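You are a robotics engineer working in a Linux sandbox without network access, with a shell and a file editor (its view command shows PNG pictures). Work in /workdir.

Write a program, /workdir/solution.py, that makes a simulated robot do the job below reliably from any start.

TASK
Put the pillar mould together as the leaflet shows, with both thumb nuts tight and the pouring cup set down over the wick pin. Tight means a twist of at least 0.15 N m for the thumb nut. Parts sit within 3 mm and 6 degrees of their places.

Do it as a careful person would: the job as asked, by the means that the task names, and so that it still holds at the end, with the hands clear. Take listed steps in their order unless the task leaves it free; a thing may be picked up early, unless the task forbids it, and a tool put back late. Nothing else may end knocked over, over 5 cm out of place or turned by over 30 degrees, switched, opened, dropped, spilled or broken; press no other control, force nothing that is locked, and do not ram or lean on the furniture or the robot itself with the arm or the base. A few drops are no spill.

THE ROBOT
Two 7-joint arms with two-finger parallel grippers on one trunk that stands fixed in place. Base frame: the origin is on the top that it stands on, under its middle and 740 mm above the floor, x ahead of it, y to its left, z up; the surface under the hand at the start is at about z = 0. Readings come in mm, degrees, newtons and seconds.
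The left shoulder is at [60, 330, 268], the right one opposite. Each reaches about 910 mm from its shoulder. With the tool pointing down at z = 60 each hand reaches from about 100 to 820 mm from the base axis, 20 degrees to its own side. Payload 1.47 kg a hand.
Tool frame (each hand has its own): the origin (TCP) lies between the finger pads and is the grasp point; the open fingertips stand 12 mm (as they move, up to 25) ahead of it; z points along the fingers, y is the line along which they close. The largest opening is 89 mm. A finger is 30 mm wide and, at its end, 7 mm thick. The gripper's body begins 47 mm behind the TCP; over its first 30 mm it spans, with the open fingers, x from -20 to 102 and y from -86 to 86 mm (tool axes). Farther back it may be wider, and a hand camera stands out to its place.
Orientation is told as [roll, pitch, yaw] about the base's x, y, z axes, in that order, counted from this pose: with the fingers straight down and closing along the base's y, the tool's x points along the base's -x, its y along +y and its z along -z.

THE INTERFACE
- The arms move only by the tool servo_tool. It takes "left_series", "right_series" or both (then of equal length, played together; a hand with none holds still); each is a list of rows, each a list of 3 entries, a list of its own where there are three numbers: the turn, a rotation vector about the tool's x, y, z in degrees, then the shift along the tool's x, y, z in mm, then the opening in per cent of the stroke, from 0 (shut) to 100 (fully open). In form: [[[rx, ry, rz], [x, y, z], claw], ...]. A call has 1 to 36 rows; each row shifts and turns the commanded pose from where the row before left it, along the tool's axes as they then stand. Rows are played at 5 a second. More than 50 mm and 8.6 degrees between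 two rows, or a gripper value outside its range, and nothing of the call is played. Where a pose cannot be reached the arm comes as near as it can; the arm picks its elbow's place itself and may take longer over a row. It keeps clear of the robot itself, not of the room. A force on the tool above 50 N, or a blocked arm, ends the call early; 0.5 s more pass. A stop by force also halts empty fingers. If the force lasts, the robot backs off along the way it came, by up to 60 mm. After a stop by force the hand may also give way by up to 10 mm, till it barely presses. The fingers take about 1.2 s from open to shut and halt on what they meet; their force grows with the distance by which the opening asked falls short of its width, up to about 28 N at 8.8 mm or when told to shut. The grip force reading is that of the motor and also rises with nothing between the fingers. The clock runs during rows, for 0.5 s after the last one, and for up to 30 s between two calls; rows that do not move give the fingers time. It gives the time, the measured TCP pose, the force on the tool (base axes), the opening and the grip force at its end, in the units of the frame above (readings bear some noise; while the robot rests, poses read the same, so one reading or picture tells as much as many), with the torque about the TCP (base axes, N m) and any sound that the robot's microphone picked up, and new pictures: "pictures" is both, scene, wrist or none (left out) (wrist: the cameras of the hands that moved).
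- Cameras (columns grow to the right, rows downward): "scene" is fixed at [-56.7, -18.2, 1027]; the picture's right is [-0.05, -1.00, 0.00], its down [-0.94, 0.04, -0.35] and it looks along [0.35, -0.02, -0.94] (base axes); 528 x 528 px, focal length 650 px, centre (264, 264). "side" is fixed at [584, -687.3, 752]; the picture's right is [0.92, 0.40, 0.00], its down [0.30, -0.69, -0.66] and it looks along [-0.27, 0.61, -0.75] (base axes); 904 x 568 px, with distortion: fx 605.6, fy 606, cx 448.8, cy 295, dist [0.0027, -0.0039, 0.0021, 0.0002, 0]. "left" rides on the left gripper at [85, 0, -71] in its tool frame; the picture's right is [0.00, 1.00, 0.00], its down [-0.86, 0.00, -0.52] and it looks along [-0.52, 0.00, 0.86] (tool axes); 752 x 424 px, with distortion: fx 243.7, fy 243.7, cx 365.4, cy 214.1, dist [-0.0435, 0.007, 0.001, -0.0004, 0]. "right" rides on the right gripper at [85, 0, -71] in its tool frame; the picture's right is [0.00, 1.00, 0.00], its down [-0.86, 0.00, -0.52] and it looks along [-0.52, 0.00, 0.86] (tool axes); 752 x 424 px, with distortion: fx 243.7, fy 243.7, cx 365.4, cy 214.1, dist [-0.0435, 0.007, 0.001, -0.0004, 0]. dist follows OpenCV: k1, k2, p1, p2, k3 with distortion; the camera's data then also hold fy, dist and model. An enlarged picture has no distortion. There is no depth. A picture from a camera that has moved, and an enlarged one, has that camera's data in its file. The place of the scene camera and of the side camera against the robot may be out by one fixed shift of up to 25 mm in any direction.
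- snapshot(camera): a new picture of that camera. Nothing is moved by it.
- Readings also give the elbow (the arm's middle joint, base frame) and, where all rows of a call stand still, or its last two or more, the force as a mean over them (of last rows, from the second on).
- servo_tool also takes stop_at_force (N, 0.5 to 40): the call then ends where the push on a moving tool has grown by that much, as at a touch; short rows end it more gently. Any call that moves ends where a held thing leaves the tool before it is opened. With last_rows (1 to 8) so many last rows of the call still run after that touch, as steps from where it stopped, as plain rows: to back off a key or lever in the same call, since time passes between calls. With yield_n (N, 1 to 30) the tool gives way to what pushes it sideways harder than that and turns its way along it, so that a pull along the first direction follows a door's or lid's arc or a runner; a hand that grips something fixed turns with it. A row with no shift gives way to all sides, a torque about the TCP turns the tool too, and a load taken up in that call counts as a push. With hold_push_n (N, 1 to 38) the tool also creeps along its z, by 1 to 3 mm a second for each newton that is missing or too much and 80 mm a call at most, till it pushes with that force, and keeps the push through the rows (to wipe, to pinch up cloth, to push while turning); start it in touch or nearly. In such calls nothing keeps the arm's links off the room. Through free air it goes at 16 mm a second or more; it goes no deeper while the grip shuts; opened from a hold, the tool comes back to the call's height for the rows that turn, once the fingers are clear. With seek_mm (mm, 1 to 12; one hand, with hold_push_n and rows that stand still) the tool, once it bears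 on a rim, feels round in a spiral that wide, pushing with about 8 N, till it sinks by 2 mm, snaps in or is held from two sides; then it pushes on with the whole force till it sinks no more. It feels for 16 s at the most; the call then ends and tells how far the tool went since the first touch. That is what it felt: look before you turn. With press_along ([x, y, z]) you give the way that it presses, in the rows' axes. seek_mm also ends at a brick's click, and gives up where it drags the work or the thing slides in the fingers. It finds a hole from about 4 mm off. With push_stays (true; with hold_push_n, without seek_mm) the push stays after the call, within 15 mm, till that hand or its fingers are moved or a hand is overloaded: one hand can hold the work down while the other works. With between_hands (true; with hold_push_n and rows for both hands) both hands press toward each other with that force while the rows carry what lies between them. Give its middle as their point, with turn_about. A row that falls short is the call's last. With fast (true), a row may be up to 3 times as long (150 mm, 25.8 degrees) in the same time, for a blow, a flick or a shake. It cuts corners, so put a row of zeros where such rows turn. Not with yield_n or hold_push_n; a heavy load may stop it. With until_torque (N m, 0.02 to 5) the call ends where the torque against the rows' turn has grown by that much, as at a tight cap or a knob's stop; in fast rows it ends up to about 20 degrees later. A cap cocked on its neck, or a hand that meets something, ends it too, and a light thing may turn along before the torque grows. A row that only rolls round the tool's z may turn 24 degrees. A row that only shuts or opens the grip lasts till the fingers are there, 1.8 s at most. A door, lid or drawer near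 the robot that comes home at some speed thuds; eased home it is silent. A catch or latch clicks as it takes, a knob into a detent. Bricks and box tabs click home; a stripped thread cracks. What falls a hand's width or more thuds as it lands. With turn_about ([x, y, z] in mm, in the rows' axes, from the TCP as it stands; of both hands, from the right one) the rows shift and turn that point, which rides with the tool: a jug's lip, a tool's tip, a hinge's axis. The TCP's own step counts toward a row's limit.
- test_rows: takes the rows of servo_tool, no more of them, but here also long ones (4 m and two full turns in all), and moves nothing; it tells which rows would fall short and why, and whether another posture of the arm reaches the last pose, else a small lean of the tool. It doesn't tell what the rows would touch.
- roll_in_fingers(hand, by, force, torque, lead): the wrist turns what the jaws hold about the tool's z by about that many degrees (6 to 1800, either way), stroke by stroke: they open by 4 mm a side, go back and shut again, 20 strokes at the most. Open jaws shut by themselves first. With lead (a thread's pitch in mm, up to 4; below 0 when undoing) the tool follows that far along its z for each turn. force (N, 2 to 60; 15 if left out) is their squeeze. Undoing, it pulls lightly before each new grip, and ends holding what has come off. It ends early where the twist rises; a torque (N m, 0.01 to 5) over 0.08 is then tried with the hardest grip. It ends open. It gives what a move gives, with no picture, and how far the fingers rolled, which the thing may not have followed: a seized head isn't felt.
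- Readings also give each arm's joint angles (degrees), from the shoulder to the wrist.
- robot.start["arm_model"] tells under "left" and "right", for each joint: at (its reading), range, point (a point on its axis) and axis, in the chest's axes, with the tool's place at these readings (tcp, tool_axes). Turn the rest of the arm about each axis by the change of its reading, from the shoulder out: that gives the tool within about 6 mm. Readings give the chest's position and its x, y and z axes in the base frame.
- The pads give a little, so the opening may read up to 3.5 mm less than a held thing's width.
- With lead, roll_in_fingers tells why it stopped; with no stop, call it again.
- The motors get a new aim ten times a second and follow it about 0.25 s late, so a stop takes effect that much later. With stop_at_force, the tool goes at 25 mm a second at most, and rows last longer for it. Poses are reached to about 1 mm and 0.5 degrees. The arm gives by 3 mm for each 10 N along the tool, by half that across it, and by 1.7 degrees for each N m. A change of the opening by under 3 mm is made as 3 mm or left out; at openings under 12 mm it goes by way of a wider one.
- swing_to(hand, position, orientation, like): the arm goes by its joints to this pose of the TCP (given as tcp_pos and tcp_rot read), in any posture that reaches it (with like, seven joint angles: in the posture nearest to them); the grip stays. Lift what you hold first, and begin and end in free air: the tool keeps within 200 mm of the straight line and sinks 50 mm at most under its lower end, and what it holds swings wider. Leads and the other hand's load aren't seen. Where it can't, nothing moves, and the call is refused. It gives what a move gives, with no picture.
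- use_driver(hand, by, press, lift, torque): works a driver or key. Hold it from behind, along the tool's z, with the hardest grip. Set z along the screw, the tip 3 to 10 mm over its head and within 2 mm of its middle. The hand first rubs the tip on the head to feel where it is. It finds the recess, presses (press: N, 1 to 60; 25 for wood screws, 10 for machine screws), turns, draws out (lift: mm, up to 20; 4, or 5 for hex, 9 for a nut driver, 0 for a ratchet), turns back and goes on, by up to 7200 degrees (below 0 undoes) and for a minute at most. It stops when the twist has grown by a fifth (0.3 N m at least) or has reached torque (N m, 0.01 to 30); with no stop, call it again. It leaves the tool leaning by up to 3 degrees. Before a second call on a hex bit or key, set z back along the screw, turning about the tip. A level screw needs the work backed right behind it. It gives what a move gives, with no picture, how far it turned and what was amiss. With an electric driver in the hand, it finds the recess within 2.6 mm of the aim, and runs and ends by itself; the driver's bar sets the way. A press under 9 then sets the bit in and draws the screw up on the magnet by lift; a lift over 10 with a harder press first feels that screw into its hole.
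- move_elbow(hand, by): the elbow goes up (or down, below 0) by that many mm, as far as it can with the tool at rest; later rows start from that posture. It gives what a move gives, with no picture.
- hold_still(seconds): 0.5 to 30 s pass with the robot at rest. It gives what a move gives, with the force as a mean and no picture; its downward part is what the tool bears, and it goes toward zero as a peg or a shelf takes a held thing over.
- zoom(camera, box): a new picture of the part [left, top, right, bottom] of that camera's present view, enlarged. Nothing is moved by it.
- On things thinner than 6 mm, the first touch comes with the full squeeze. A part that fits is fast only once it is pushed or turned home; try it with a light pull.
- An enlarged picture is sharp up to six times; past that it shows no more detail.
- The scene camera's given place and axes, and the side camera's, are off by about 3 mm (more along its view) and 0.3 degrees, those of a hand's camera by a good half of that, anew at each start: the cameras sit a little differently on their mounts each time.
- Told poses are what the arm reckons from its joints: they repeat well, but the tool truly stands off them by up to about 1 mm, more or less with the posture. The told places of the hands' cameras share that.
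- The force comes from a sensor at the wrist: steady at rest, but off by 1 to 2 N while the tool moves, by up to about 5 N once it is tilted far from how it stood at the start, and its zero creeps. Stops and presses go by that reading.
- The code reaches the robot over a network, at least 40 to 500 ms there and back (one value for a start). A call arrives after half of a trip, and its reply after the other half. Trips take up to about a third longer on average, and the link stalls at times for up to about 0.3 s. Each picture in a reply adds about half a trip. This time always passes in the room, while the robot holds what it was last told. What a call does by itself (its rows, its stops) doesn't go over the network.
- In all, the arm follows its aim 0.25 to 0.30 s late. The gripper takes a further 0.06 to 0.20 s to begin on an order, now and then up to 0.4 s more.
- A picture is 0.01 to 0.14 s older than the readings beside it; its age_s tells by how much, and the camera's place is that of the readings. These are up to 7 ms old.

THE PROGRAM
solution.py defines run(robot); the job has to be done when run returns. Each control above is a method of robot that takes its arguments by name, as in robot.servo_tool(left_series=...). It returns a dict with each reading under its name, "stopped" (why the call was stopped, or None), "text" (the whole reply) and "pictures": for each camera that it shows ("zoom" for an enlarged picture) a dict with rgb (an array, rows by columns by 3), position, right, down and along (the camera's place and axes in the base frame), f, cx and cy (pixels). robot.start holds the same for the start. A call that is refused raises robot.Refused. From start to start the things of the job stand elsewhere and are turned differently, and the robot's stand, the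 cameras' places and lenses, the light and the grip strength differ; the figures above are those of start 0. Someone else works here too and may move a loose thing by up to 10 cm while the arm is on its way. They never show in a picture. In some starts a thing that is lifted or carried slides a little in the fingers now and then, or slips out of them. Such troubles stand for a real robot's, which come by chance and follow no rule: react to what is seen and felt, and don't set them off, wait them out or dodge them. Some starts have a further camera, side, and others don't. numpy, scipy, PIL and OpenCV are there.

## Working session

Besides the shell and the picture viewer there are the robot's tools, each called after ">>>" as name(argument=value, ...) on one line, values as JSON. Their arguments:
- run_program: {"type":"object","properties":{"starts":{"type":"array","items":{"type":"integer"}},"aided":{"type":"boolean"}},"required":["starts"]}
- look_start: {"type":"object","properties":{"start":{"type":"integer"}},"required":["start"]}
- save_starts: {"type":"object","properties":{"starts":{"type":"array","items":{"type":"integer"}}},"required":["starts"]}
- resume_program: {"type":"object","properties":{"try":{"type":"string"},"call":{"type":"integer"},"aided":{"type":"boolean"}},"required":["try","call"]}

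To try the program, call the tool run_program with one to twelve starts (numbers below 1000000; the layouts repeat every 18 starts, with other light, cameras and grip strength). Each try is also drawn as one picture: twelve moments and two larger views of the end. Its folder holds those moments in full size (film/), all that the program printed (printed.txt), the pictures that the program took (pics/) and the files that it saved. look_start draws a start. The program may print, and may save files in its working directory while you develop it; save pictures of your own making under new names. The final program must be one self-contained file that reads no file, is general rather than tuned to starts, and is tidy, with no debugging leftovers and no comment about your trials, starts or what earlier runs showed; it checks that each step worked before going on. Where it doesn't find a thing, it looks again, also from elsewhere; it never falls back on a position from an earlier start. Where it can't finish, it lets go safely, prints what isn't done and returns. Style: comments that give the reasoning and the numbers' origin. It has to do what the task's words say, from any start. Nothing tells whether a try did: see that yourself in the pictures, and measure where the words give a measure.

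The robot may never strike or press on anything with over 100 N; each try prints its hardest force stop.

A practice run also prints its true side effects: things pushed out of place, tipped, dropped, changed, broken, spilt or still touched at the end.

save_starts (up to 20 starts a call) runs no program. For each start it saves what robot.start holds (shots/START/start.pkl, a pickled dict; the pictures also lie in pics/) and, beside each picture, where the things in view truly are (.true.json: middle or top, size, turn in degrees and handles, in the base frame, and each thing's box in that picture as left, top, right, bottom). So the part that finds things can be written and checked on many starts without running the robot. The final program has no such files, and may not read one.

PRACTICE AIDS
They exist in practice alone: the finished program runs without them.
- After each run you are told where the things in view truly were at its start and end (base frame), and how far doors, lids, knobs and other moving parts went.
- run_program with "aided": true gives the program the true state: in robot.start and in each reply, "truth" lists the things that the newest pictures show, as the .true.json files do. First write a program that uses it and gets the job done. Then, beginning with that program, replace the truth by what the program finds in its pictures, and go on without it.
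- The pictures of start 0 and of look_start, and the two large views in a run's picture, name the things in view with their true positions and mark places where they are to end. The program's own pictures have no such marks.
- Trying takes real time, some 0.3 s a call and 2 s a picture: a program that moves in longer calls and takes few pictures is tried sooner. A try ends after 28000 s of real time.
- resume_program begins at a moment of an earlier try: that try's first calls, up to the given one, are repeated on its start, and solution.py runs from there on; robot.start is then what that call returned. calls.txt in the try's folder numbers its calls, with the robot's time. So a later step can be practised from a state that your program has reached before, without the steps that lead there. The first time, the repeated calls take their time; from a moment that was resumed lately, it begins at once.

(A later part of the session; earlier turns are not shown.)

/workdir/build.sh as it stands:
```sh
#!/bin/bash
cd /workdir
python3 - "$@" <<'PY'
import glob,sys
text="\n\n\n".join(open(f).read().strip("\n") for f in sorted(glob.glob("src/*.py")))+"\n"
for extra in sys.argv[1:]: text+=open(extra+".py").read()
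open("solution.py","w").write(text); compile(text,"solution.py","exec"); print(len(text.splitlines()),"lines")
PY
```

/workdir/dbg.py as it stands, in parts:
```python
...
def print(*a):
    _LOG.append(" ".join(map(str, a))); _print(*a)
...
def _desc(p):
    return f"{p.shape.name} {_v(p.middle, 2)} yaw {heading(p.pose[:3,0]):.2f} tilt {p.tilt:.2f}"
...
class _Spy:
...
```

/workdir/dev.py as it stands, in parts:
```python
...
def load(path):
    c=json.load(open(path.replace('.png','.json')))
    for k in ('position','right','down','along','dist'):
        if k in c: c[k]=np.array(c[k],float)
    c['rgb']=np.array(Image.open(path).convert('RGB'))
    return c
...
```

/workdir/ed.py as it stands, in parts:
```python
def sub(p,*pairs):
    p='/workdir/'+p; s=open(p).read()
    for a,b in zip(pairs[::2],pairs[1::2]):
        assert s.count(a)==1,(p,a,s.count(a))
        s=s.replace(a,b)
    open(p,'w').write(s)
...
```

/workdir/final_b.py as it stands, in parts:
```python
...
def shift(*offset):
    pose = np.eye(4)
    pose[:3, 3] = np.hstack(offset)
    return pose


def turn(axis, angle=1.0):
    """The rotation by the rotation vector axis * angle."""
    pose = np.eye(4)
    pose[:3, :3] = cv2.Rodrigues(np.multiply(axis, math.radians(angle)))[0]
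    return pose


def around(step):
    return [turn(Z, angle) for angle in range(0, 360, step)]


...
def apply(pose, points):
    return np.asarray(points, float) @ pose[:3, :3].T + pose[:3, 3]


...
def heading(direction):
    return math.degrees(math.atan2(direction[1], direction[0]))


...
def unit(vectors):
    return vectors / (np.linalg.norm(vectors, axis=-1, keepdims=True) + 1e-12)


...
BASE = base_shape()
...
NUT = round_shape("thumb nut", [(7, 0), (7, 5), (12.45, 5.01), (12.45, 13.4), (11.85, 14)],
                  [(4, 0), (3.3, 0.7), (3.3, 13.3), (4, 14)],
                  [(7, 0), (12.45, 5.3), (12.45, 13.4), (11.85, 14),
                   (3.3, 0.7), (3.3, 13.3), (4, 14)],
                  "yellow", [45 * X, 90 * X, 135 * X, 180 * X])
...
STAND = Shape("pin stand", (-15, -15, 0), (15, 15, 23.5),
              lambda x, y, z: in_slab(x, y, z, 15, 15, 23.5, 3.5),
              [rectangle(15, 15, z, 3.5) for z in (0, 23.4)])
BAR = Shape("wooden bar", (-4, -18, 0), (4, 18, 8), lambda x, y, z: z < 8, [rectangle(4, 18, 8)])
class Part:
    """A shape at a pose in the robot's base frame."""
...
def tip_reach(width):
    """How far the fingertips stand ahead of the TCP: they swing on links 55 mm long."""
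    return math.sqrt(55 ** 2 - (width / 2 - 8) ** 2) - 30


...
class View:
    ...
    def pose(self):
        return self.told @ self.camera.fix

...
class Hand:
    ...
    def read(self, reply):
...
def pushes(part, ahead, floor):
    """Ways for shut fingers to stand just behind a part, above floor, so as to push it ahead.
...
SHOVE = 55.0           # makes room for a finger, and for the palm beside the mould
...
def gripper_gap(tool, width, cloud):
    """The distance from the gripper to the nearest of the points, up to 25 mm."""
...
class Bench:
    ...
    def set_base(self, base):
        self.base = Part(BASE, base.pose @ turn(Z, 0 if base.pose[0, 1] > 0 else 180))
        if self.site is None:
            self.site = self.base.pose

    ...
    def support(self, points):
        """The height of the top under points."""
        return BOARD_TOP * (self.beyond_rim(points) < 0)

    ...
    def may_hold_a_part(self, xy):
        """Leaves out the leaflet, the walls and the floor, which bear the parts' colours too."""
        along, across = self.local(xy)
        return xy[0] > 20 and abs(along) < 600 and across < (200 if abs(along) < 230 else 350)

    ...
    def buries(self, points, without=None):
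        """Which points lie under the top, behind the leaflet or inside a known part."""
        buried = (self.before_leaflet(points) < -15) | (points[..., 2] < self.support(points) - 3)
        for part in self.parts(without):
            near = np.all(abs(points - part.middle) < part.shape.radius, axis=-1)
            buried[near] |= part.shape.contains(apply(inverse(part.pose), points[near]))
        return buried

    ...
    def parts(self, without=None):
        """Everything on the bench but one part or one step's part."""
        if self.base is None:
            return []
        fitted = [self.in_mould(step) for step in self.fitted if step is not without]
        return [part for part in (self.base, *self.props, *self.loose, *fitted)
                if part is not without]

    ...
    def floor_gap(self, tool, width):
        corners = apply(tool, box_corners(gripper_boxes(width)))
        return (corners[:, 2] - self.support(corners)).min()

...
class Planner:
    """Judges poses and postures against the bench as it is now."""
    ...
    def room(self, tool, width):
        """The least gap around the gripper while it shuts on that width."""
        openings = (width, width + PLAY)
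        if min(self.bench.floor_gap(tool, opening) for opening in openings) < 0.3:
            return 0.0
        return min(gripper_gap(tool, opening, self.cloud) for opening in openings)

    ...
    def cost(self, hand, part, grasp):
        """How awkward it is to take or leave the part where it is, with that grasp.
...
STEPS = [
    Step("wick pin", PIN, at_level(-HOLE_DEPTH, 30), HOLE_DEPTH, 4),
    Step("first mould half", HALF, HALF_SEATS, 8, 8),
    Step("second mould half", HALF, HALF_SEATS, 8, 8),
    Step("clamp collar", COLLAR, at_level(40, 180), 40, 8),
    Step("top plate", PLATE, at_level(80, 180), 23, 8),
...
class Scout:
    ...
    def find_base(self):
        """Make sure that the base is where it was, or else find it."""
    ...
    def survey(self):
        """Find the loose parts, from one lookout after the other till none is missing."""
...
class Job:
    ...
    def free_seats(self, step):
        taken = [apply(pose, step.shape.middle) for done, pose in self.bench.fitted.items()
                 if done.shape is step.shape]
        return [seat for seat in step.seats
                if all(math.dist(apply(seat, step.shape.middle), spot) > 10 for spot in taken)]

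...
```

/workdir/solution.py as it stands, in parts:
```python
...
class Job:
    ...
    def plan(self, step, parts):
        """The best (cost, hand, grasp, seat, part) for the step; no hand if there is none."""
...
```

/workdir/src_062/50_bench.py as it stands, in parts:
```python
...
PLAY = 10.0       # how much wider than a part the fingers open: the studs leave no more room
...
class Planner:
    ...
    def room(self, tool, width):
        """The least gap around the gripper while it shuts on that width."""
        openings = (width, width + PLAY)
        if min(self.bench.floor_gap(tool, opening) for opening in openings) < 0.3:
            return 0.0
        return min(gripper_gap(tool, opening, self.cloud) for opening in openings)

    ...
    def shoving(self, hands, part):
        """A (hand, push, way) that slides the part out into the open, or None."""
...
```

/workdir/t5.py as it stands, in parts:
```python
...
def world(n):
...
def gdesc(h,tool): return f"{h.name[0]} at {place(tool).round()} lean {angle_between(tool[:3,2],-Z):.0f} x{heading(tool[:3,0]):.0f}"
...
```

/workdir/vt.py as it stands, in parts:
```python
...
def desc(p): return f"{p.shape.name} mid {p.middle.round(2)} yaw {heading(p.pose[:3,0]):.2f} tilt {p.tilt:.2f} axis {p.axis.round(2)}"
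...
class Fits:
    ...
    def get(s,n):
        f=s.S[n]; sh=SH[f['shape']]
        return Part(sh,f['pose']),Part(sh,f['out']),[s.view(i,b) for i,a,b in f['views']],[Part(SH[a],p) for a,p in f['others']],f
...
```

```bash
cd /workdir && ./build.sh && grep -n -B12 -A3 "Setback" runs/063_start215/log.txt | cut -c1-210 | head -60
```

```text
2611 lines
120-#120 t187 feel<home_in L (296.8,-70.5,121.7) (-0.2,-0.2,0.0) F(0.1,0.0,-0.9) Tz0.02 w46.0 stop=8
121-#121 t188 feel<home_in L (295.6,-69.4,119.1) (-0.2,-0.2,-0.1) F(0.0,0.2,-1.1) Tz0.02 w46.0 stop=8
122-#122 t189 feel<home_in L (296.5,-70.2,118.2) (-0.2,-0.2,-0.1) F(0.1,0.2,-0.7) Tz0.03 w46.0 stop=8
123-#123 t190 feel<home_in L (296.6,-70.4,115.7) (-0.2,-0.2,-0.1) F(0.1,0.0,-0.9) Tz0.02 w46.0 stop=8
124-#124 t192 feel<insert L (295.6,-70.1,106.9) (-0.2,-0.2,-0.1) F(-0.3,0.8,0.1) Tz0.02 w46.0 stop=8 TOUCH
125-#125 t194 set_opening<release L (295.7,-70.1,106.9) (-0.2,-0.2,-0.1) F(0.0,0.2,-0.2) Tz0.02 w60.3
126-#126 t196 feel<release L (295.9,-70.0,137.0) (-0.2,-0.2,-0.1) F(0.1,0.1,-0.2) Tz0.0 w60.3 stop=8
127-#127 t197 move<rise L (296.0,-69.2,192.7) (-0.2,-0.2,-0.1) F(0.1,0.0,-0.4) Tz0.01 w60.3
128-   fit53 sight_base<inspect mould base (312.94,-69.62,69.50) yaw -90.10 tilt 0.05 share 0.96 moved (0.1,0.3,0.0) (0.0,0.0,-0.0)
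129-   fit54 inspect<fit_part mould half (301.21,-69.55,67.09) yaw 89.91 tilt 0.25 share 0.90 moved (-0.5,0.0,0.1) (0.1,-0.2,0.0)
130-#131 t205 swing<swing_along L (265.9,268.6,195.2) (0.0,-0.2,-80.0) F(0.1,0.0,-0.1) Tz0.02 w60.3 q[17, -55, 0, 164, 0, 71, 116]
131-   fit55 review<confirm mould half (265.85,268.50,49.42) yaw 75.26 tilt 0.08 share 1.00 moved (-0.5,-0.3,-0.3) (0.1,-0.0,0.0)
132:Setback while trying to fit the second mould half: the left arm has no posture for a pose.
133-#134 t211 swing<swing_along L (266.0,268.1,194.7) (-0.2,-0.1,99.9) F(0.1,0.2,0.0) Tz0.01 w60.3 q[18, -55, -1, 164, -1, 71, -62]
134-   fit56 review<confirm mould half (265.85,267.97,49.50) yaw 75.30 tilt 0.21 share 0.98 moved (0.0,-0.5,0.1) (0.2,0.0,0.0)
135:Setback while trying to fit the second mould half: the left arm has no posture for a pose.
136-   STAGING mould half (265.85,267.97,49.50) yaw 75.30 tilt 0.21 -> right w22 c0.0 mould half (213.04,65.41,49.00) yaw -45.00 tilt 0.00 cpu 2
137-#137 t217 swing<swing_along L (440.3,399.9,399.9) (0.1,-0.2,179.9) F(0.3,-0.3,0.1) Tz0.02 w60.3 q[-8, -16, -2, 105, -1, 91, -10]
138-#138 t220 swing<swing_along R (265.4,268.3,194.5) (0.0,-0.3,-40.0) F(-0.2,-0.2,0.0) Tz0.0 w88.9 q[70, 34, 2, 75, -2, 71, -68]
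```

```bash
cd /workdir && cat t31.py; cat t11.py | head -70; grep -n "def gripper_boxes" -A22 src/*.py
```

```text
from t5 import *
run=sys.argv[1]; n=int(run.split('_')[1])%18
F=Fits(run); ks=[k for k,f in F.S.items() if f['who']=='staging']
for k in ks[:int(sys.argv[2])]:
    a,_,_,others,f=F.get(k)
    job=world(n); b=job.bench
    b.loose=[o for o in others if o.shape not in (BASE,STAND,BAR)]+[a]; b.props=[o for o in others if o.shape in (STAND,BAR)]
    b.base=[o for o in others if o.shape is BASE][0]
    for flip in range(2):
        t=time.process_time(); c,h,g,seat,_=job.plan(STEPS[0],[a])
        print(k,desc(a),c,h and h.name, f'cpu {time.process_time()-t:.1f}',flush=True); a.turn_over()
"""random-pose planner test: python3 t11.py shape rest_deg count seed"""
from t5 import *
import os
name,rests,count=sys.argv[1],sys.argv[2].split(','),int(sys.argv[3]); rng=np.random.default_rng(int(sys.argv[4]) if len(sys.argv)>4 else 0)
k=[i for i,s in enumerate(STEPS) if name in s.name][0]; step=STEPS[k]
for rest in rests:
  res=[]
  for it in range(count):
    n=int(rng.integers(18)); job=world(n); b=job.bench
    for s in STEPS[:k]:
        b.loose.remove([p for p in b.loose if p.shape is s.shape][0]); seat=job.free_seats(s)[0]; b.fitted[s]=seat if s.shape is not NUT else shift(0,0,-6.5)@seat
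    old=[p for p in b.loose if p.shape is step.shape][0]; b.loose.remove(old)
    att=turn({'x':X,'y':Y}[rest[0]],float(rest[1:]))
    while True:
        xy=old.middle[:2]+(b.base.middle-old.middle)[:2]*rng.uniform(0,1)+rng.normal(size=2)*45
        p=resting(step.shape,turn(Z,rng.uniform(0,360))@att,xy,b.support(xy))
        near=os.environ.get('NEAR')
        if near:
            xy=b.base.middle[:2]+rng.uniform(-1,1,2)*(45+step.shape.radius*1.3,80+step.shape.radius*1.3); top=near=='top'
            if top and not (abs(xy-b.base.middle[:2])<(42,77)).all(): continue
            p=resting(step.shape,turn(Z,rng.uniform(0,360))@att,xy,35 if top else 9)
        if len({b.support(c) for c in p.skin[::15]})==1 and b.local(xy)[1]<170 and not any(o.shape.contains(apply(inverse(o.pose),p.skin)).any() for o in b.parts()): break
    gap=cKDTree(b.cloud()).query(p.skin[::3])[0].min()
    b.loose.append(p); t=time.process_time(); path=[]; first=Part(p.shape,p.pose)
    for j in range(5):
        c,h,g,seat,_=job.plan(step,[p])
        if h is None and step.shape is PIN: p.turn_over(); c,h,g,seat,_=job.plan(step,[p])
        if h: break
        if step.shape is PIN:
            plan=Planner(b,p).propping(job.hands,p,step.seats)
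            if plan:
                path.append(f"prop{round(heading(plan[2].axis),-1):.0f}"); p.pose=plan[2].pose; continue
        plan=Planner(b,p).staging(job.hands,p)
        if not plan:
            t1=time.process_time(); plan=Planner(b,p).shoving(job.hands,p)
            if not plan: path.append(f'NONE{time.process_time()-t1:.0f}s'); break
            path.append(f'shove{time.process_time()-t1:.0f}s'); p.pose=shift(plan[2]*0.9)@p.pose; p.pose=resting(p.shape,p.pose,p.middle,9).pose if not b.on_mould(p) and b.support(p.middle) else p.pose; continue
        h2,g2,goal=plan
        path.append(f"{angle_between((p.pose@g2.pose)[:3,2],-Z):.0f}/{angle_between((goal.pose@g2.pose)[:3,2],-Z):.0f}>{settled(goal).tilt:.0f}")
        p.pose=settled(goal).pose
    res.append(' '.join(path) or 'direct')
    if os.environ.get('V') and h: print(n,path,f'c{c:.1f} tip {g.tip.round()}',gdesc(h,p.pose@g.pose),'->',gdesc(h,b.base.pose@seat@g.pose),f'cpu {time.process_time()-t:.0f}',flush=True)
    if not h: print('FAIL',n,desc(first),'local',np.round(b.local(first.middle)),f'gap {gap:.0f}',path)
  print(name,rest,collections.Counter(res).most_common(),f'last cpu {time.process_time()-t:.0f}')
src/20_shapes.py:232:def gripper_boxes(width):
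src/20_shapes.py-233-    """Rows of (low corner, high corner); the first two are the pads."""
src/20_shapes.py-234-    tip, inner = tip_reach(width), width / 2
src/20_shapes.py-235-    finger = [(15, 0, 7, 0, 39), (8, 7, 14, 8, 39), (12, 2, 19, 39, 56), (6, 8, 32, 50, 62),
src/20_shapes.py-236-              (6, 8, 47, 58, 85)]  # half width in x; outward from the pad; back from the tip
src/20_shapes.py-237-    boxes = [[(-w, min(s * (inner + a), s * (inner + b)), tip - d),
src/20_shapes.py-238-              (w, max(s * (inner + a), s * (inner + b)), tip - c)]
src/20_shapes.py-239-             for w, a, b, c, d in finger for s in (1, -1)]
src/20_shapes.py-240-    boxes += [[(-22, -50, -80), (28, 50, -47)],      # palm
src/20_shapes.py-241-              [(-38, -50, -250), (38, 50, -80)],     # body and flange
src/20_shapes.py-242-              [(-51, -18, -118), (-22, 18, -76)],    # box on the side away from the camera
src/20_shapes.py-243-              [(69, -14, -102), (103, 14, -64)],     # camera
src/20_shapes.py-244-              [(38, -7, -125), (75, 7, -88)]]        # its rod
src/20_shapes.py-245-    return np.array(boxes, float)
src/20_shapes.py-246-
src/20_shapes.py-247-
```

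```bash
cd /workdir && cat t5.py | head -40; cat > t33.py <<'EOF'
from t5 import *
run=sys.argv[1]; n=int(run.split('_')[1])%18
F=Fits(run); ks=[k for k,f in F.S.items() if f['who']=='staging' and 'nut' in f['shape']]
a,_,_,others,f=F.get(ks[-1])
job=world(n); b=job.bench
b.loose=[o for o in others if o.shape not in (BASE,STAND,BAR)]+[a]; b.props=[o for o in others if o.shape in (STAND,BAR)]
b.base=[o for o in others if o.shape is BASE][0]
for o in b.parts(): print(desc(o))
P=Planner(b,a); part=a; skin=a.skin
def caught(way): return b.buries(skin + way, without=part).sum()
for spin in around(15):
    way=SHOVE*(b.site@spin)[:3,0]
    c=max(map(caught, np.linspace(0 * way, way, 25)))
    if c<caught(0*way)+3:
        ps=list(pushes(part, unit(way), b.support(part.middle)))
        rooms=[P.room(part.pose@p.pose,0) for p in ps]
        costs=[min(P.cost(h,part,p) for h in job.hands) for p,r in zip(ps,rooms) if r>1.2]
        print(round(heading(way)),c,b.may_hold_a_part(part.middle+2*way),len(ps),np.round(sorted(rooms)[-3:],1),np.round(sorted(costs)[:3],1))
    else: print(round(heading(way)),'caught',c)
EOF
python3 t33.py 61_98
```

```text
from vt import *
class Fake:
    def __init__(s,n): s.start=dev.start(n)
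def world(n):
    job=Job(Fake(n)); b=job.bench; T=dev.truth(n)
    for t in T:
        if t['name']=='mould base': b.set_base(Part(BASE,shift(*t['centre'][:2],9)@turn(Z,t['yaw']))); b.props=[Part(STAND,b.site@shift(-150,50,0))]
    seen=[]
    for t in T:
        sh=SH.get(t['name'])
        if sh is None or sh is BASE: continue
        p=resting(sh,turn(Z,t['yaw']+(180 if sh is HALF and 0 else 0))@turn(X,t['tilt']),t['centre'],t['foot_top_z'][0] if t['tilt']!=55 else 0)
        b.loose.append(p)
    return job
def gdesc(h,tool): return f"{h.name[0]} at {place(tool).round()} lean {angle_between(tool[:3,2],-Z):.0f} x{heading(tool[:3,0]):.0f}"
if __name__=='__main__':
  for n in map(int,sys.argv[1:]):
    job=world(n); b=job.bench; print('start',n,place(b.base.pose))
    for step in STEPS:
        t=time.process_time()
        for k in range(4):
            parts=[p for p in b.loose if p.shape is step.shape]
            c,h,g,seat,p=job.plan(step,parts)
            if h: break
            p=min(parts,key=lambda p:p.tilt); plan=Planner(b,p).staging(job.hands,p)
            if not plan: print('   NO STAGING',desc(p)); break
            h2,g2,goal=plan; pose=goal.pose
            print(f"   stage {desc(p)}: w{g2.width} c{g2.cost:.1f} {gdesc(h2,p.pose@g2.pose)} -> {gdesc(h2,pose@g2.pose)} tilt {Part(p.shape,pose).tilt:.0f} cpu {time.process_time()-t:.1f}")
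            p.pose=settled(goal).pose
        if not h: print('   FAIL',step.name); b.loose.remove(p); b.fitted[step]=job.free_seats(step)[0]; continue
        if c>12 or time.process_time()-t>3: print(f"  {step.name} cost {c:.1f} gc {g.cost} {gdesc(h,p.pose@g.pose)} -> {gdesc(h,b.base.pose@seat@g.pose)} cpu {time.process_time()-t:.1f}")
        b.loose.remove(p); b.fitted[step]=seat if step.shape is not NUT else shift(0,0,-6.5)@seat
mould base mid [314.74  29.6   69.5 ] yaw -90.28 tilt 0.00 axis [0. 0. 1.]
pin stand mid [363.26 179.64  20.75] yaw 90.10 tilt 0.00 axis [0. 0. 1.]
wooden bar mid [ 249.48 -147.44   13.  ] yaw 89.81 tilt 0.00 axis [ 0. -0.  1.]
wooden bar mid [ 249.2  -231.44   13.  ] yaw 89.81 tilt 0.00 axis [ 0. -0.  1.]
wooden bar mid [ 354.92 -147.71   13.  ] yaw 89.96 tilt 0.00 axis [0. 0. 1.]
wooden bar mid [ 354.86 -231.71   13.  ] yaw 89.96 tilt 0.00 axis [0. 0. 1.]
pouring cup mid [288.11 285.5   24.43] yaw -0.06 tilt 0.17 axis [-0.  0.  1.]
wick pin mid [314.74  29.6   74.5 ] yaw -150.28 tilt 0.00 axis [0. 0. 1.]
mould half mid [325.99  29.54  67.  ] yaw -90.28 tilt 0.00 axis [0. 0. 1.]
mould half mid [303.49  29.65  67.  ] yaw 89.72 tilt 0.00 axis [0. 0. 1.]
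clamp collar mid [314.74  29.6   71.  ] yaw 89.72 tilt 0.00 axis [0. 0. 1.]
top plate mid [314.74  29.6  111.  ] yaw 89.72 tilt 0.00 axis [0. 0. 1.]
thumb nut mid [314.47 -26.4  122.  ] yaw -90.28 tilt 0.00 axis [0. 0. 1.]
thumb nut mid [371.22   3.24  15.53] yaw 160.00 tilt 179.93 axis [-0.  0. -1.]
-90 8 True 56 [0. 0. 0.] []
-75 8 True 60 [0. 0. 0.] []
-60 8 True 48 [0. 0. 0.] []
-45 8 True 48 [0. 0. 0.] []
-30 8 True 50 [0. 0. 0.] []
-15 8 True 52 [0. 0. 0.] []
0 8 True 56 [0. 0. 0.] []
15 8 True 60 [0. 0. 0.] []
30 8 True 48 [0. 0. 0.] []
45 8 True 50 [0. 0. 0.] []
60 8 True 50 [0. 0. 0.] []
75 8 True 50 [0. 0. 0.] []
90 caught 12
105 caught 237
120 caught 372
135 caught 372
150 caught 372
165 caught 372
180 caught 372
-165 caught 372
-150 caught 372
-135 caught 372
-120 caught 372
-105 caught 172
```

```bash
cd /workdir && cat > t34.py <<'EOF'
exec(open('t33.py').read().split("for o in b.parts()")[0])
P=Planner(b,a); part=a
way=SHOVE*(b.site)[:3,0]
for p in list(pushes(part, unit(way), b.support(part.middle)))[:60]:
    t=part.pose@p.pose
    print(np.round(apply(t,tip_reach(0)*Z)-part.middle,1),np.round(t[:3,2],1),round(heading(t[:3,0])),[round(b.floor_gap(t,w),1) for w in (0,10)],[round(gripper_gap(t,w,P.cloud),1) for w in (0,10)])
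EOF
python3 t34.py 61_98
```

```text
[-0.9 31.4 -5.3] [-0. -0. -1.] 90 [np.float64(1.2), np.float64(0.7)] [0.0, 0.0]
[-0.9 31.4 -5.3] [-0. -0. -1.] -90 [np.float64(1.2), np.float64(0.7)] [0.0, 0.0]
[-0.9 31.4  1. ] [-0.   0.4 -0.9] 90 [np.float64(1.2), np.float64(0.7)] [0.0, 0.0]
[-0.9 31.4  1. ] [-0.   0.4 -0.9] -90 [np.float64(1.2), np.float64(0.7)] [0.0, 0.0]
[-0.9 31.4 -2.4] [ 0.4 -0.  -0.9] 90 [np.float64(1.2), np.float64(-1.4)] [0.0, 0.0]
[-0.9 31.4 -2.4] [ 0.4 -0.  -0.9] -90 [np.float64(1.2), np.float64(-1.4)] [0.0, 0.0]
[-0.9 26.4  1. ] [ 0.4 -0.  -0.9] -180 [np.float64(1.2), np.float64(0.7)] [0.0, 0.0]
[-0.9 26.4  1. ] [ 0.4 -0.  -0.9] 0 [np.float64(1.2), np.float64(0.7)] [0.0, 0.0]
[-0.9 31.4 -2.4] [-0.4  0.  -0.9] 90 [np.float64(1.2), np.float64(-1.4)] [1.6, 0.0]
[-0.9 31.4 -2.4] [-0.4  0.  -0.9] -90 [np.float64(1.2), np.float64(-1.4)] [1.6, 0.0]
[-0.9 26.4  1. ] [-0.4 -0.  -0.9] -180 [np.float64(1.2), np.float64(0.7)] [0.0, 0.0]
[-0.9 26.4  1. ] [-0.4 -0.  -0.9] 0 [np.float64(1.2), np.float64(0.7)] [0.0, 0.0]
[-2.7 32.  -5.3] [-0. -0. -1.] 90 [np.float64(1.2), np.float64(0.7)] [0.0, 0.0]
[-2.7 32.  -5.3] [-0. -0. -1.] -90 [np.float64(1.2), np.float64(0.7)] [0.0, 0.0]
[-2.7 32.   1. ] [-0.   0.4 -0.9] 90 [np.float64(1.2), np.float64(0.7)] [0.0, 0.0]
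[-2.7 32.   1. ] [-0.   0.4 -0.9] -90 [np.float64(1.2), np.float64(0.7)] [0.0, 0.0]
[-2.7 32.  -2.4] [ 0.4 -0.  -0.9] 90 [np.float64(1.2), np.float64(-1.4)] [0.0, 0.0]
[-2.7 32.  -2.4] [ 0.4 -0.  -0.9] -90 [np.float64(1.2), np.float64(-1.4)] [0.0, 0.0]
[-2.7 32.  -2.4] [-0.4  0.  -0.9] 90 [np.float64(1.2), np.float64(-1.4)] [0.0, 0.0]
[-2.7 32.  -2.4] [-0.4  0.  -0.9] -90 [np.float64(1.2), np.float64(-1.4)] [0.0, 0.0]
[-2.7 27.   1. ] [-0.4 -0.  -0.9] -180 [np.float64(1.2), np.float64(0.7)] [0.0, 0.0]
[-2.7 27.   1. ] [-0.4 -0.  -0.9] 0 [np.float64(1.2), np.float64(0.7)] [0.0, 0.0]
[-5.1 30.9 -5.3] [-0. -0. -1.] 90 [np.float64(1.2), np.float64(0.7)] [0.0, 0.0]
[-5.1 30.9 -5.3] [-0. -0. -1.] -90 [np.float64(1.2), np.float64(0.7)] [0.0, 0.0]
[-5.1 30.9 -2.4] [ 0.4 -0.  -0.9] 90 [np.float64(1.2), np.float64(-1.4)] [0.0, 0.0]
[-5.1 30.9 -2.4] [ 0.4 -0.  -0.9] -90 [np.float64(1.2), np.float64(-1.4)] [0.0, 0.0]
[-5.1 30.9 -2.4] [-0.4  0.  -0.9] 90 [np.float64(1.2), np.float64(-1.4)] [0.0, 0.0]
[-5.1 30.9 -2.4] [-0.4  0.  -0.9] -90 [np.float64(1.2), np.float64(-1.4)] [0.0, 0.0]
[-5.1 25.9  1. ] [-0.4 -0.  -0.9] -180 [np.float64(1.2), np.float64(0.7)] [0.0, 0.0]
[-5.1 25.9  1. ] [-0.4 -0.  -0.9] 0 [np.float64(1.2), np.float64(0.7)] [0.0, 0.0]
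[ 5.1 31.2 -5.3] [-0. -0. -1.] 90 [np.float64(1.2), np.float64(0.7)] [0.0, 0.0]
[ 5.1 31.2 -5.3] [-0. -0. -1.] -90 [np.float64(1.2), np.float64(0.7)] [0.0, 0.0]
[ 5.1 31.2  1. ] [-0.   0.4 -0.9] 90 [np.float64(1.2), np.float64(0.7)] [0.0, 0.0]
[ 5.1 31.2  1. ] [-0.   0.4 -0.9] -90 [np.float64(1.2), np.float64(0.7)] [0.0, 0.0]
[ 5.1 31.2 -2.4] [ 0.4 -0.  -0.9] 90 [np.float64(1.2), np.float64(-1.4)] [0.0, 0.0]
[ 5.1 31.2 -2.4] [ 0.4 -0.  -0.9] -90 [np.float64(1.2), np.float64(-1.4)] [0.0, 0.0]
[ 5.1 26.2  1. ] [ 0.4 -0.  -0.9] -180 [np.float64(1.2), np.float64(0.7)] [0.0, 0.0]
[ 5.1 26.2  1. ] [ 0.4 -0.  -0.9] 0 [np.float64(1.2), np.float64(0.7)] [0.0, 0.0]
[ 5.1 31.2 -2.4] [-0.4  0.  -0.9] 90 [np.float64(1.2), np.float64(-1.4)] [7.4, 2.8]
[ 5.1 31.2 -2.4] [-0.4  0.  -0.9] -90 [np.float64(1.2), np.float64(-1.4)] [7.4, 2.8]
[-5.1 30.9 -5.3] [-0. -0. -1.] 90 [np.float64(1.2), np.float64(0.7)] [0.0, 0.0]
[-5.1 30.9 -5.3] [-0. -0. -1.] -90 [np.float64(1.2), np.float64(0.7)] [0.0, 0.0]
[-5.1 30.9 -2.4] [ 0.4 -0.  -0.9] 90 [np.float64(1.2), np.float64(-1.4)] [0.0, 0.0]
[-5.1 30.9 -2.4] [ 0.4 -0.  -0.9] -90 [np.float64(1.2), np.float64(-1.4)] [0.0, 0.0]
[-5.1 30.9 -2.4] [-0.4  0.  -0.9] 90 [np.float64(1.2), np.float64(-1.4)] [0.0, 0.0]
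[-5.1 30.9 -2.4] [-0.4  0.  -0.9] -90 [np.float64(1.2), np.float64(-1.4)] [0.0, 0.0]
[-5.1 25.9  1. ] [-0.4 -0.  -0.9] -180 [np.float64(1.2), np.float64(0.7)] [0.0, 0.0]
[-5.1 25.9  1. ] [-0.4 -0.  -0.9] 0 [np.float64(1.2), np.float64(0.7)] [0.0, 0.0]
[ 6.2 23.8 -2.4] [ 0.  -0.4 -0.9] -180 [np.float64(1.2), np.float64(-1.4)] [0.0, 0.0]
[ 6.2 23.8 -2.4] [ 0.  -0.4 -0.9] 0 [np.float64(1.2), np.float64(-1.4)] [0.0, 0.0]
[ 6.2 23.8  1. ] [ 0.4 -0.  -0.9] -180 [np.float64(1.2), np.float64(0.7)] [0.0, 0.0]
[ 6.2 23.8  1. ] [ 0.4 -0.  -0.9] 0 [np.float64(1.2), np.float64(0.7)] [0.0, 0.0]
[-5.9 18.1  3.8] [ 0.  -0.4 -0.9] -180 [np.float64(7.3), np.float64(4.8)] [0.0, 0.0]
[-5.9 18.1  3.8] [ 0.  -0.4 -0.9] 0 [np.float64(7.3), np.float64(4.8)] [0.0, 0.0]
[ 6.  17.8  3.8] [ 0.  -0.4 -0.9] -180 [np.float64(7.3), np.float64(4.8)] [0.0, 0.0]
[ 6.  17.8  3.8] [ 0.  -0.4 -0.9] 0 [np.float64(7.3), np.float64(4.8)] [0.0, 0.0]
```

```bash
cd /workdir && cat e.py ed.py | head -40; (NEAR=1 timeout 500 python3 t11.py "second thumb" x180 24 5 > o1.txt 2>&1 & NEAR=1 timeout 500 python3 t11.py "second thumb" x0,x90 12 6 > o2.txt 2>&1; wait); cat o1.txt o2.txt | cut -c1-260
```

```text
from ed import *
sub('src/50_bench.py',
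'''        arm's easiest reach each count 1. A gap within the arm's 1 mm of error rules it out.
''','''        arm's easiest reach each count 1; a wrist bent backward counts 3, since the robot will not
        swing a load through the straight wrist. A gap within the arm's 1 mm of error rules it out.
''',
'''                    self.known[key] = 12 / gap + 25 / slack + ((radius - 400) / 200) ** 2
''','''                    self.known[key] = (12 / gap + 25 / slack + ((radius - 400) / 200) ** 2
                                       + 3 * (top[5] < 0))
''')
def sub(p,*pairs):
    p='/workdir/'+p; s=open(p).read()
    for a,b in zip(pairs[::2],pairs[1::2]):
        assert s.count(a)==1,(p,a,s.count(a))
        s=s.replace(a,b)
    open(p,'w').write(s)
def between(p,a,b,new):
    """replace from the start of a up to (not including) b"""
    p='/workdir/'+p; s=open(p).read()
    assert s.count(a)==1,(p,a,s.count(a))
    i=s.index(a); j=len(s) if b is None else s.index(b,i+1)
    open(p,'w').write(s[:i]+new+s[j:])
second thumb x0 [('15/15>0', 12)] last cpu 9
second thumb x90 [('15/15>90 45/45>0', 4), ('0/0>90 45/45>0', 2), ('15/0>90 45/45>0', 2), ('45/45>0', 1), ('shove27s 21/15>90 45/45>0', 1), ('30/30>90 45/45>0', 1), ('shove29s 0/0>90 45/45>0', 1)] last cpu 11
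```

```bash
cd /workdir && cat > e.py <<'EOF'
from ed import *
sub('src/50_bench.py',
'''        """The least gap around the gripper while it shuts on that width."""
        openings = (width, width + PLAY)
''','''        """The least gap around the gripper while it shuts on that width, or stays shut."""
        openings = (width, width + PLAY) if width else (0,)
''')
EOF
cp solution.py /tmp/before.py; python3 e.py && ./build.sh && head -12 vt.py && cat > t35.py <<'EOF'
exec(open('t33.py').read().split("for o in b.parts()")[0])
t=time.process_time(); plan=Planner(b,a).shoving(job.hands,a)
print(plan and (gdesc(plan[0],a.pose@plan[1].pose),plan[2].round()),time.process_time()-t)
EOF
python3 t35.py 61_98
```

```text
2611 lines
"""offline tools: F=Fits(run); F.show([n..],out); F.views(n)"""
import sys,time,pickle,glob
exec(''.join(open(f).read()+'\n' for f in sorted(glob.glob('/workdir/src/[1-8]*.py'))))
import dev
from mont import mont
np.set_printoptions(precision=2,suppress=True,linewidth=200)
SH={s.name:s for s in (BASE,HALF,COLLAR,PLATE,NUT,CUP,PIN,STAND,BAR)}
def overlay(view,parts,others=()):
    im=np.clip(view.rgb,0,255).astype(np.uint8).copy()
    for part in parts:
        e=Edges(part,view,[o for o in (*others,*parts) if o is not part],0.7,False)
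        if not len(e.local): continue
('r at [381.  35.  35.] lean 25 x90', array([  0., -55.,   0.])) 25.919836309
```

```bash
cd /workdir && sed -i "s/    if not h: print('FAIL',n,desc(first),'local',np.round(b.local(first.middle)),f'gap {gap:.0f}',path)/    if not h: print('FAIL',n,desc(first),'local',np.round(b.local(first.middle)),f'gap {gap:.0f}',path,flush=True)\n    elif os.environ.get('W'): print(n,np.round(b.local(first.middle)),path,flush=True)/" t11.py && (W=1 NEAR=1 timeout 560 python3 t11.py "second thumb" x180 24 5 > o1.txt 2>&1 & W=1 NEAR=1 timeout 560 python3 t11.py "cup" x180,x100,x0 8 6 > o2.txt 2>&1; wait); cat o1.txt o2.txt | cut -c1-260
```

```text
12 [-99.  -9.] ['60/30>90', '45/45>0']
FAIL 14 thumb nut mid [251.84  91.63  16.  ] yaw 97.72 tilt 180.00 axis [ 0.  0. -1.] local [-12. -61.] gap 4 ['shove27s', 'shove23s', '0/0>180', '60/30>90', '45/45>0']
6 [-91. -68.] ['60/30>90', '45/45>0']
15 [-12.  61.] ['shove26s', 'shove23s', '60/30>90', '45/45>0']
5 [-96.  -3.] ['shove12s', '60/30>90', '45/45>0']
13 [-89.  61.] ['60/30>90', '45/45>0']
5 [-75. -59.] ['60/30>90', '45/45>0']
17 [ 59. -63.] ['60/30>90', '45/45>0']
2 [-92.  40.] ['0/0>180', '60/30>90', '45/45>0']
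15 [ -6. -64.] ['shove28s', '60/30>90', '45/45>0']
0 [ 95. -33.] ['60/30>90', '45/45>0']
14 [83. 59.] ['60/30>90', '45/45>0']
12 [ -9. -61.] ['shove23s', '60/30>90', '45/45>0']
7 [-94. -18.] ['shove14s', '60/30>90', '45/45>0']
8 [ 80. -69.] ['30/60>90', '45/45>0']
9 [-119.    7.] ['45/45>90', '45/45>0']
13 [-83.  67.] ['45/45>90', '45/45>0']
16 [-49. -91.] ['45/45>90', '45/45>0']
15 [ 2. 68.] ['15/15>180', '45/45>90', '30/60>0']
17 [-116.  -44.] ['45/45>90', '45/45>0']
5 [107.  10.] ['60/30>90', '30/60>0']
1 [-101.   54.] ['45/45>90', '45/45>0']
cup x180 [('45/45>90 45/45>0', 5), ('30/60>90 45/45>0', 1), ('15/15>180 45/45>90 30/60>0', 1), ('60/30>90 30/60>0', 1)] last cpu 21
5 [ 61. -84.] ['43/60>0']
7 [-107.  -29.] ['31/0>90', '45/45>0']
7 [-43. -66.] ['43/60>0']
9 [ 44. -79.] ['43/60>0']
13 [112. -63.] ['49/60>0']
15 [114.  42.] ['55/45>0']
14 [24. 69.] ['40/60>0']
9 [-103.  -84.] ['40/60>0']
cup x100 [('43/60>0', 3), ('40/60>0', 2), ('31/0>90 45/45>0', 1), ('49/60>0', 1), ('55/45>0', 1)] last cpu 4
7 [-67. -81.] []
1 [ 99. -90.] []
1 [-26. -75.] []
1 [-125.  -42.] []
6 [28. 77.] []
14 [45. 79.] []
11 [116.  16.] ['15/15>0']
11 [-112.  -72.] []
cup x0 [('direct', 7), ('15/15>0', 1)] last cpu 1
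```

```bash
cd /workdir && cat shv.py drop.py D
```

```text
# ======== practice only: make the first fetch of each kind go by way of a shove ========
_FORCE = {"mould half", "thumb nut", "pouring cup", "top plate"}
_fitting = Planner.fitting
Planner.fitting = lambda self, hands, part, seats: (math.inf, None, None, None) if part.shape.name in _FORCE else _fitting(self, hands, part, seats)
_staging3 = Planner.staging
Planner.staging = lambda self, hands, part: None if part.shape.name in _FORCE else _staging3(self, hands, part)
_shove = Job.shove
def _shove2(self, part, hand, push, way):
    _FORCE.discard(part.shape.name); print("SHOVE", _desc(part), way.round())
    _shove(self, part, hand, push, way)
Job.shove = _shove2


# ======== practice only: let parts fall, to exercise the recovery ========
DROPS = {"wick pin":1,"mould half":0.3,"clamp collar":0.3,"top plate":0.3,"thumb nut":0.3,"pouring cup":0.3}
_RNG = []
def _fall(job, hand, way):
    rng = _RNG[0]
    tilt = turn(X, rng.uniform(-1, 1) * {"top plate": 40, "clamp collar": 30}.get(hand.load.shape.name, 15)) @ turn(Y, rng.uniform(-12, 12))
    goal = shift(0, 0, 12) @ hand.aim @ tilt
    if hand.pose[2, 2] > -0.9: goal = hand.aim
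    try: hand.move(goal)
    except OutOfReach: pass
    poses = straight(hand.aim, shift(way) @ hand.aim, 30, 7); poses = poses + [poses[-1]] * 6
    key, rows = list(hand.series(poses).items())[0]
    for row in rows[max(0, len(rows) - 8):-4]: row[2] = min(100, (hand.load.grasp.width + 25) / 0.889)
    print(f"DROP {hand.load.shape.name} at {place(poses[-1]).round()}")
    hand.aim = poses[-1]
    hand.read(hand.robot.servo_tool(**{key: rows}))
    hand.rest(1.5)
_insert = Job.insert
def _insert2(self, hand, step, seat, lean):
    if not _RNG: _RNG.append(np.random.default_rng(int(self.robot.start["pictures"]["left"]["rgb"].sum())))
    rng = _RNG[0]; name = step.shape.name
    if rng.random() < DROPS.get(name, 0):
        DROPS[name] = max(0, DROPS[name] - 1) if DROPS[name] >= 1 else 0
        if rng.random() < OVER_MOULD:
            self.rig.swing_over(hand, self.bench.base.pose @ seat @ inverse(hand.load.pose))
            _fall(self, hand, np.r_[rng.uniform(-25, 25, 2), 0])
        else:
            self.rig.rise(hand)
            _fall(self, hand, (self.bench.base.middle - place(hand.aim)) * (1, 1, 0) * rng.uniform(0, 0.5))
    return _insert(self, hand, step, seat, lean)
Job.insert = _insert2
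OVER_MOULD = 0.4
STOP_AFTER = 99
_tasks = Job.tasks
Job.tasks = lambda self: [] if len(self.bench.fitted) >= STOP_AFTER else _tasks(self)
#!/bin/bash
# D '{"top plate":1}' over_mould stop_after : build with forced drops
cd /workdir; sed -i "s/^DROPS = .*/DROPS = $1/; s/^OVER_MOULD = .*/OVER_MOULD = ${2:-0.5}/; s/^STOP_AFTER = .*/STOP_AFTER = ${3:-99}/" drop.py; ./build.sh dbg drop
```

```bash
cd /workdir && grep -n -E "DROP|Setback| fix " runs/061_start98/log.txt | cut -c1-220 | head -14; awk '/no hand gets/{exit} /^#/{l=$0} END{print l}' runs/061_start98/log.txt | cut -c1-200; grep -n "STAGING thumb" runs/061_start98/log.txt | head -3 | cut -c1-150; grep -n "class Camera" -A14 src/30_vision.py
```

```text
10:   fit2 calibrate<get_bearings mould base (312.93,29.93,69.50) yaw -89.84 tilt 0.01 share 0.92 moved (2.8,-1.1,-0.0) (-0.0,-0.0,0.0) fix [ 1.59 -1.65 -5.33] [-0.12  0.03 -0.06]
15:   fit3 calibrate<get_bearings mould base (314.34,30.42,69.50) yaw -90.17 tilt 0.02 share 0.92 moved (1.4,0.5,0.0) (0.0,-0.0,-0.3) fix [ 0.35  0.24 -1.66] [-0.02 -0.15 -0.1 ]
53:DROP wick pin at [349. 136. 295.]
56:Setback while trying to fit the wick pin: the wick pin has slipped out of the fingers.
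299:DROP mould half at [296.  30. 261.]
307:Setback while trying to fit the first mould half: the first mould half is not on its seat.
682:DROP thumb nut at [390.  47. 207.]
685:Setback while trying to fit the first thumb nut: the thumb nut has slipped out of the fingers.
809:Setback while trying to fit the second thumb nut: no hand gets at the thumb nut.
821:Setback while trying to fit the second thumb nut: no hand gets at the thumb nut.
830:Setback while trying to fit the second thumb nut: no hand gets at the thumb nut.
842:Setback while trying to fit the second thumb nut: no hand gets at the thumb nut.
854:Setback while trying to fit the second thumb nut: no hand gets at the thumb nut.
863:Setback while trying to fit the second thumb nut: no hand gets at the thumb nut.
#624 t1147 swing<swing_along L (371.3,45.4,195.2) (-0.1,0.0,-80.0) F(0.3,0.2,0.0) Tz-0.01 w88.3 q[39, -7, 3, 130, 0, 57, 142]
759:   STAGING thumb nut (372.03,45.13,15.47) yaw 0.01 tilt 179.97 -> none cpu 18
808:   STAGING thumb nut (371.37,45.46,15.30) yaw 160.05 tilt 179.92 -> none cpu 15
820:   STAGING thumb nut (371.41,45.33,15.41) yaw 160.06 tilt 179.90 -> none cpu 18
5:class Camera:
6-    """fix is the camera's true pose in the frame of its told pose; calibration finds it."""
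7-
8-    def __init__(self, name):
9-        self.name, self.fix = name, np.eye(4)
10-
11-
12-def told_pose(picture):
13-    return from_axes(*(picture[key] for key in ("position", "right", "down", "along")))
14-
15-
16-class View:
17-    """One picture with its camera; for a hand camera also the tool's pose and opening."""
18-
19-    def __init__(self, picture, camera, tool=None, width=None, gain=None):
```

```bash
cd /workdir && cat > res.py <<'EOF'


# ======== practice only: take up an earlier try after the first nut ========
def _bearings(self):
    b = self.bench
    for hand, (p, r) in zip(self.hands[::-1], (([1.59, -1.65, -5.33], [-0.12, 0.03, -0.06]), ([0.35, 0.24, -1.66], [-0.02, -0.15, -0.1]))):
        hand.camera.fix = shift(p) @ turn(np.array(r))
    b.set_base(Part(BASE, shift(314, 30, 9) @ turn(Z, -90)))
    for s in STEPS[:6]:
        seat = self.free_seats(s)[0]
        b.fitted[s] = seat if s.shape is not NUT else shift(0, 0, -6.5) @ seat
    self.tight.add(STEPS[5])
    b.props = [Part(STAND, b.site @ shift(-150, 50, 0))]
    self.scout.find_base()
    self.calibrated = True
    self.scout.survey()
Job.get_bearings = _bearings
_shove = Job.shove
def _shove2(self, part, hand, push, way):
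    print("SHOVE", _desc(part), way.round())
    _shove(self, part, hand, push, way)
Job.shove = _shove2
EOF
./build.sh dbg res; sed -n '620,628p' runs/061_start98/calls.txt
```

```text
2747 lines
620 1138.6 s zoom
621 1142.3 s swing_to
622 1143.4 s hold_still
623 1143.4 s zoom
624 1146.7 s swing_to
625 1148.0 s hold_still
626 1148.0 s zoom
627 1181.2 s swing_to
628 1182.6 s swing_to
```

>>> resume_program(try="061_start98", call=624, aided=true)

```text
start 98: the program ran to its end; ended at 1147 s after 0 calls; force stops 0; side effects: none; picture: runs/064_start98/film.png
truly, at the start (base frame, mm): wick pin middle [363.0, 180.0, 75.0], turned -90.0 degrees; mould half middle [201.0, -57.0, 49.0], turned -4.0 degrees; mould half middle [195.0, 63.0, 49.0], turned 33.0 degrees; clamp collar middle [248.0, -190.0, 21.0], turned -90.0 degrees; top plate middle [353.0, -190.0, 21.0], turned -90.0 degrees; pouring cup middle [288.0, 286.0, 25.0], turned 157.0 degrees; thumb nut middle [434.0, 56.0, 16.0], turned -137.0 degrees; thumb nut middle [449.0, -307.0, 16.0], turned -21.0 degrees; pillar mould leaflet middle [590.0, 30.0, 133.0], turned -90.0 degrees; mould base middle [313.0, 30.0, 70.0], turned -90.0 degrees; grey work board middle [323.0, 30.0, 17.0], turned -90.0 degrees
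truly, at the end (base frame, mm): wick pin middle [313.0, 29.0, 75.0], turned 123.0 degrees; mould half middle [325.0, 29.0, 67.0], turned -90.0 degrees; mould half middle [302.0, 30.0, 67.0], turned 90.0 degrees; clamp collar middle [313.0, 30.0, 71.0], turned -90.0 degrees; top plate middle [314.0, 30.0, 111.0], turned -90.0 degrees; pouring cup middle [288.0, 286.0, 25.0], turned 157.0 degrees; thumb nut middle [371.0, 46.0, 16.0], turned -49.0 degrees; thumb nut middle [313.0, -26.0, 122.0], turned 19.0 degrees; mould base middle [313.0, 30.0, 70.0], turned -90.0 degrees; grey work board middle [323.0, 30.0, 17.0], turned -90.0 degrees; pillar mould leaflet middle [590.0, 30.0, 133.0], turned -90.0 degrees
CRASH KeyError: 'right'
cpu 0 pictures 0 calls 0
```

```bash
cd /workdir && tail -8 runs/064_start98/log.txt | cut -c1-200; cat >> res.py <<'EOF'
_spy_init = _Spy.__init__
def _spy_init2(s, robot):
    _spy_init(s, robot)
    start = dict(robot.start); start.update(robot.hold_still(seconds=0.5))
    start["pictures"] = {n: robot.snapshot(camera=n)["pictures"][n] for n in ("left", "right")}
    if "arm_model" not in start: start["arm_model"] = ARM_MODEL
    s.start = start
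_Spy.__init__ = _spy_init2
EOF
python3 - <<'EOF'
import pickle,json,numpy as np
s=pickle.load(open('/workdir/shots/8/start.pkl','rb'))
open('/workdir/res.py','a').write("ARM_MODEL = "+json.dumps(s['arm_model'],default=lambda a:np.asarray(a).tolist())+"\n")
EOF
./build.sh dbg res
```

```text
                  ~~~~^^^^^^^^^^^^^^^^
  File "solution.py", line 1073, in __init__
    self.lens = View(start["pictures"][name], self.camera)
                     ~~~~~~~~~~~~~~~~~^^^^^^
KeyError: 'right'

CRASH KeyError: 'right'
cpu 0 pictures 0 calls 0
2756 lines
```

>>> resume_program(try="061_start98", call=624, aided=true)

```text
start 98: the program crashed; ended at 1147 s after 0 calls; force stops 0; side effects: none; picture: runs/065_start98/film.png
truly, at the start (base frame, mm): wick pin middle [363.0, 180.0, 75.0], turned -90.0 degrees; mould half middle [201.0, -57.0, 49.0], turned -4.0 degrees; mould half middle [195.0, 63.0, 49.0], turned 33.0 degrees; clamp collar middle [248.0, -190.0, 21.0], turned -90.0 degrees; top plate middle [353.0, -190.0, 21.0], turned -90.0 degrees; pouring cup middle [288.0, 286.0, 25.0], turned 157.0 degrees; thumb nut middle [434.0, 56.0, 16.0], turned -137.0 degrees; thumb nut middle [449.0, -307.0, 16.0], turned -21.0 degrees; pillar mould leaflet middle [590.0, 30.0, 133.0], turned -90.0 degrees; mould base middle [313.0, 30.0, 70.0], turned -90.0 degrees; grey work board middle [323.0, 30.0, 17.0], turned -90.0 degrees
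truly, at the end (base frame, mm): wick pin middle [313.0, 29.0, 75.0], turned 123.0 degrees; mould half middle [325.0, 29.0, 67.0], turned -90.0 degrees; mould half middle [302.0, 30.0, 67.0], turned 90.0 degrees; clamp collar middle [313.0, 30.0, 71.0], turned -90.0 degrees; top plate middle [314.0, 30.0, 111.0], turned -90.0 degrees; pouring cup middle [288.0, 286.0, 25.0], turned 157.0 degrees; thumb nut middle [371.0, 46.0, 16.0], turned -49.0 degrees; thumb nut middle [313.0, -26.0, 122.0], turned 19.0 degrees; mould base middle [313.0, 30.0, 70.0], turned -90.0 degrees; grey work board middle [323.0, 30.0, 17.0], turned -90.0 degrees; pillar mould leaflet middle [590.0, 30.0, 133.0], turned -90.0 degrees
in
  File "<frozen runpy>", line 88, in _run_code
          ~~~~~~~~~~~~~~^^^^^^^^^^^^^^^
  File "<frozen runpy>", line 294, in run_path
  File "<frozen runpy>", line 98, in _run_module_code
  File "<frozen runpy>", line 88, in _run_code
  File "solution.py", line 2756, in <module>
    ARM_MODEL = {"left": {"at": [63.11, -29.35, -25.23, 124.57, -12.24, 82.87, -137.61], "range": [[-175.0, 175.0], [-116.0, 118.0], [-175.0, 175.0], [-3.0, 181.0], [-175.0, 175.0], [-95.0, 178.0], [-175.0, 175.0]], "point": [[60.0, 330.0, 0.0], [60.0, 330.0, 0.0], [-5.0, 458.1, 255.4], [33.7, 431.3, 278.7], [302.9, 207.9, 309.5], [302.9, 207.9, 309.5], [358.7, 157.1, 212.1]], "axis": [[0.0, 0.0, -1.0], [0.8918, 0.4523, 0.0], [0.2217, -0.4372, -0.8716], [0.6387, 0.7406, -0.209], [-0.7326, 0.6683, 0.1294], [0.6741, 0.7387, 0.0013], [0.003, -0.0045, 1.0]], "slides": [false, false, false, false, false, false, false], "tcp": [358.3, 157.8, 62.3], "tool_axes": [[-1.0, -0.0002, 0.003], [-0.0002, 1.0, 0.0045], [-0.003, 0.0045, -1.0]]}, "right": {"at": [43.8, -14.58, -6.12, 122.33, -1.59, 72.09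, -141.48], "range": [[-175.0, 175.0], [-116.0, 118.0], [-175.0, 175.0], [-3.0, 181.0], [-175.0, 175.0], [-95.0, 178.0], [-175.0, 175.0]], "point": [[60.0, -330.0, 0.0], [60.0, -330.0, 0.0], [6.8, -381.0, 283.6], [47.1, -350.1, 296.7], [322.7, -134.7, 265.6], [322.7, -134.7, 265.6], [382.3, -87.4, 168.7]], "axis": [[0.0, 0.0, 1.0], [-0.6922, 0.7217, 0.0], [-0.1816, -0.1742, 0.9678], [-0.6138, 0.789, 0.0268], [0.7463, 0.591, -0.3062], [-0.6207, 0.784, 0.0004], [0.0009, 0.0012, -1.0]], "slides": [false, false, false, false, false, false, false], "tcp": [382.5, -87.2, 18.9], "tool_axes": [[-1.0, 0.0027, -0.0009], [0.0027, 1.0, 0.0012], [0.0009, 0.0012, -1.0]]}}
                                                                                                                                                                                                                                                                                                                                                                                                                                                                                                                                                                                            ^^^^^
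NameError: name 'false' is not defined. Did you mean: 'False'?
```

```bash
cd /workdir && sed -i 's/false/False/g' res.py && ./build.sh dbg res && python3 -c "import runpy; runpy.run_path('solution.py')"
```

```text
2756 lines
```

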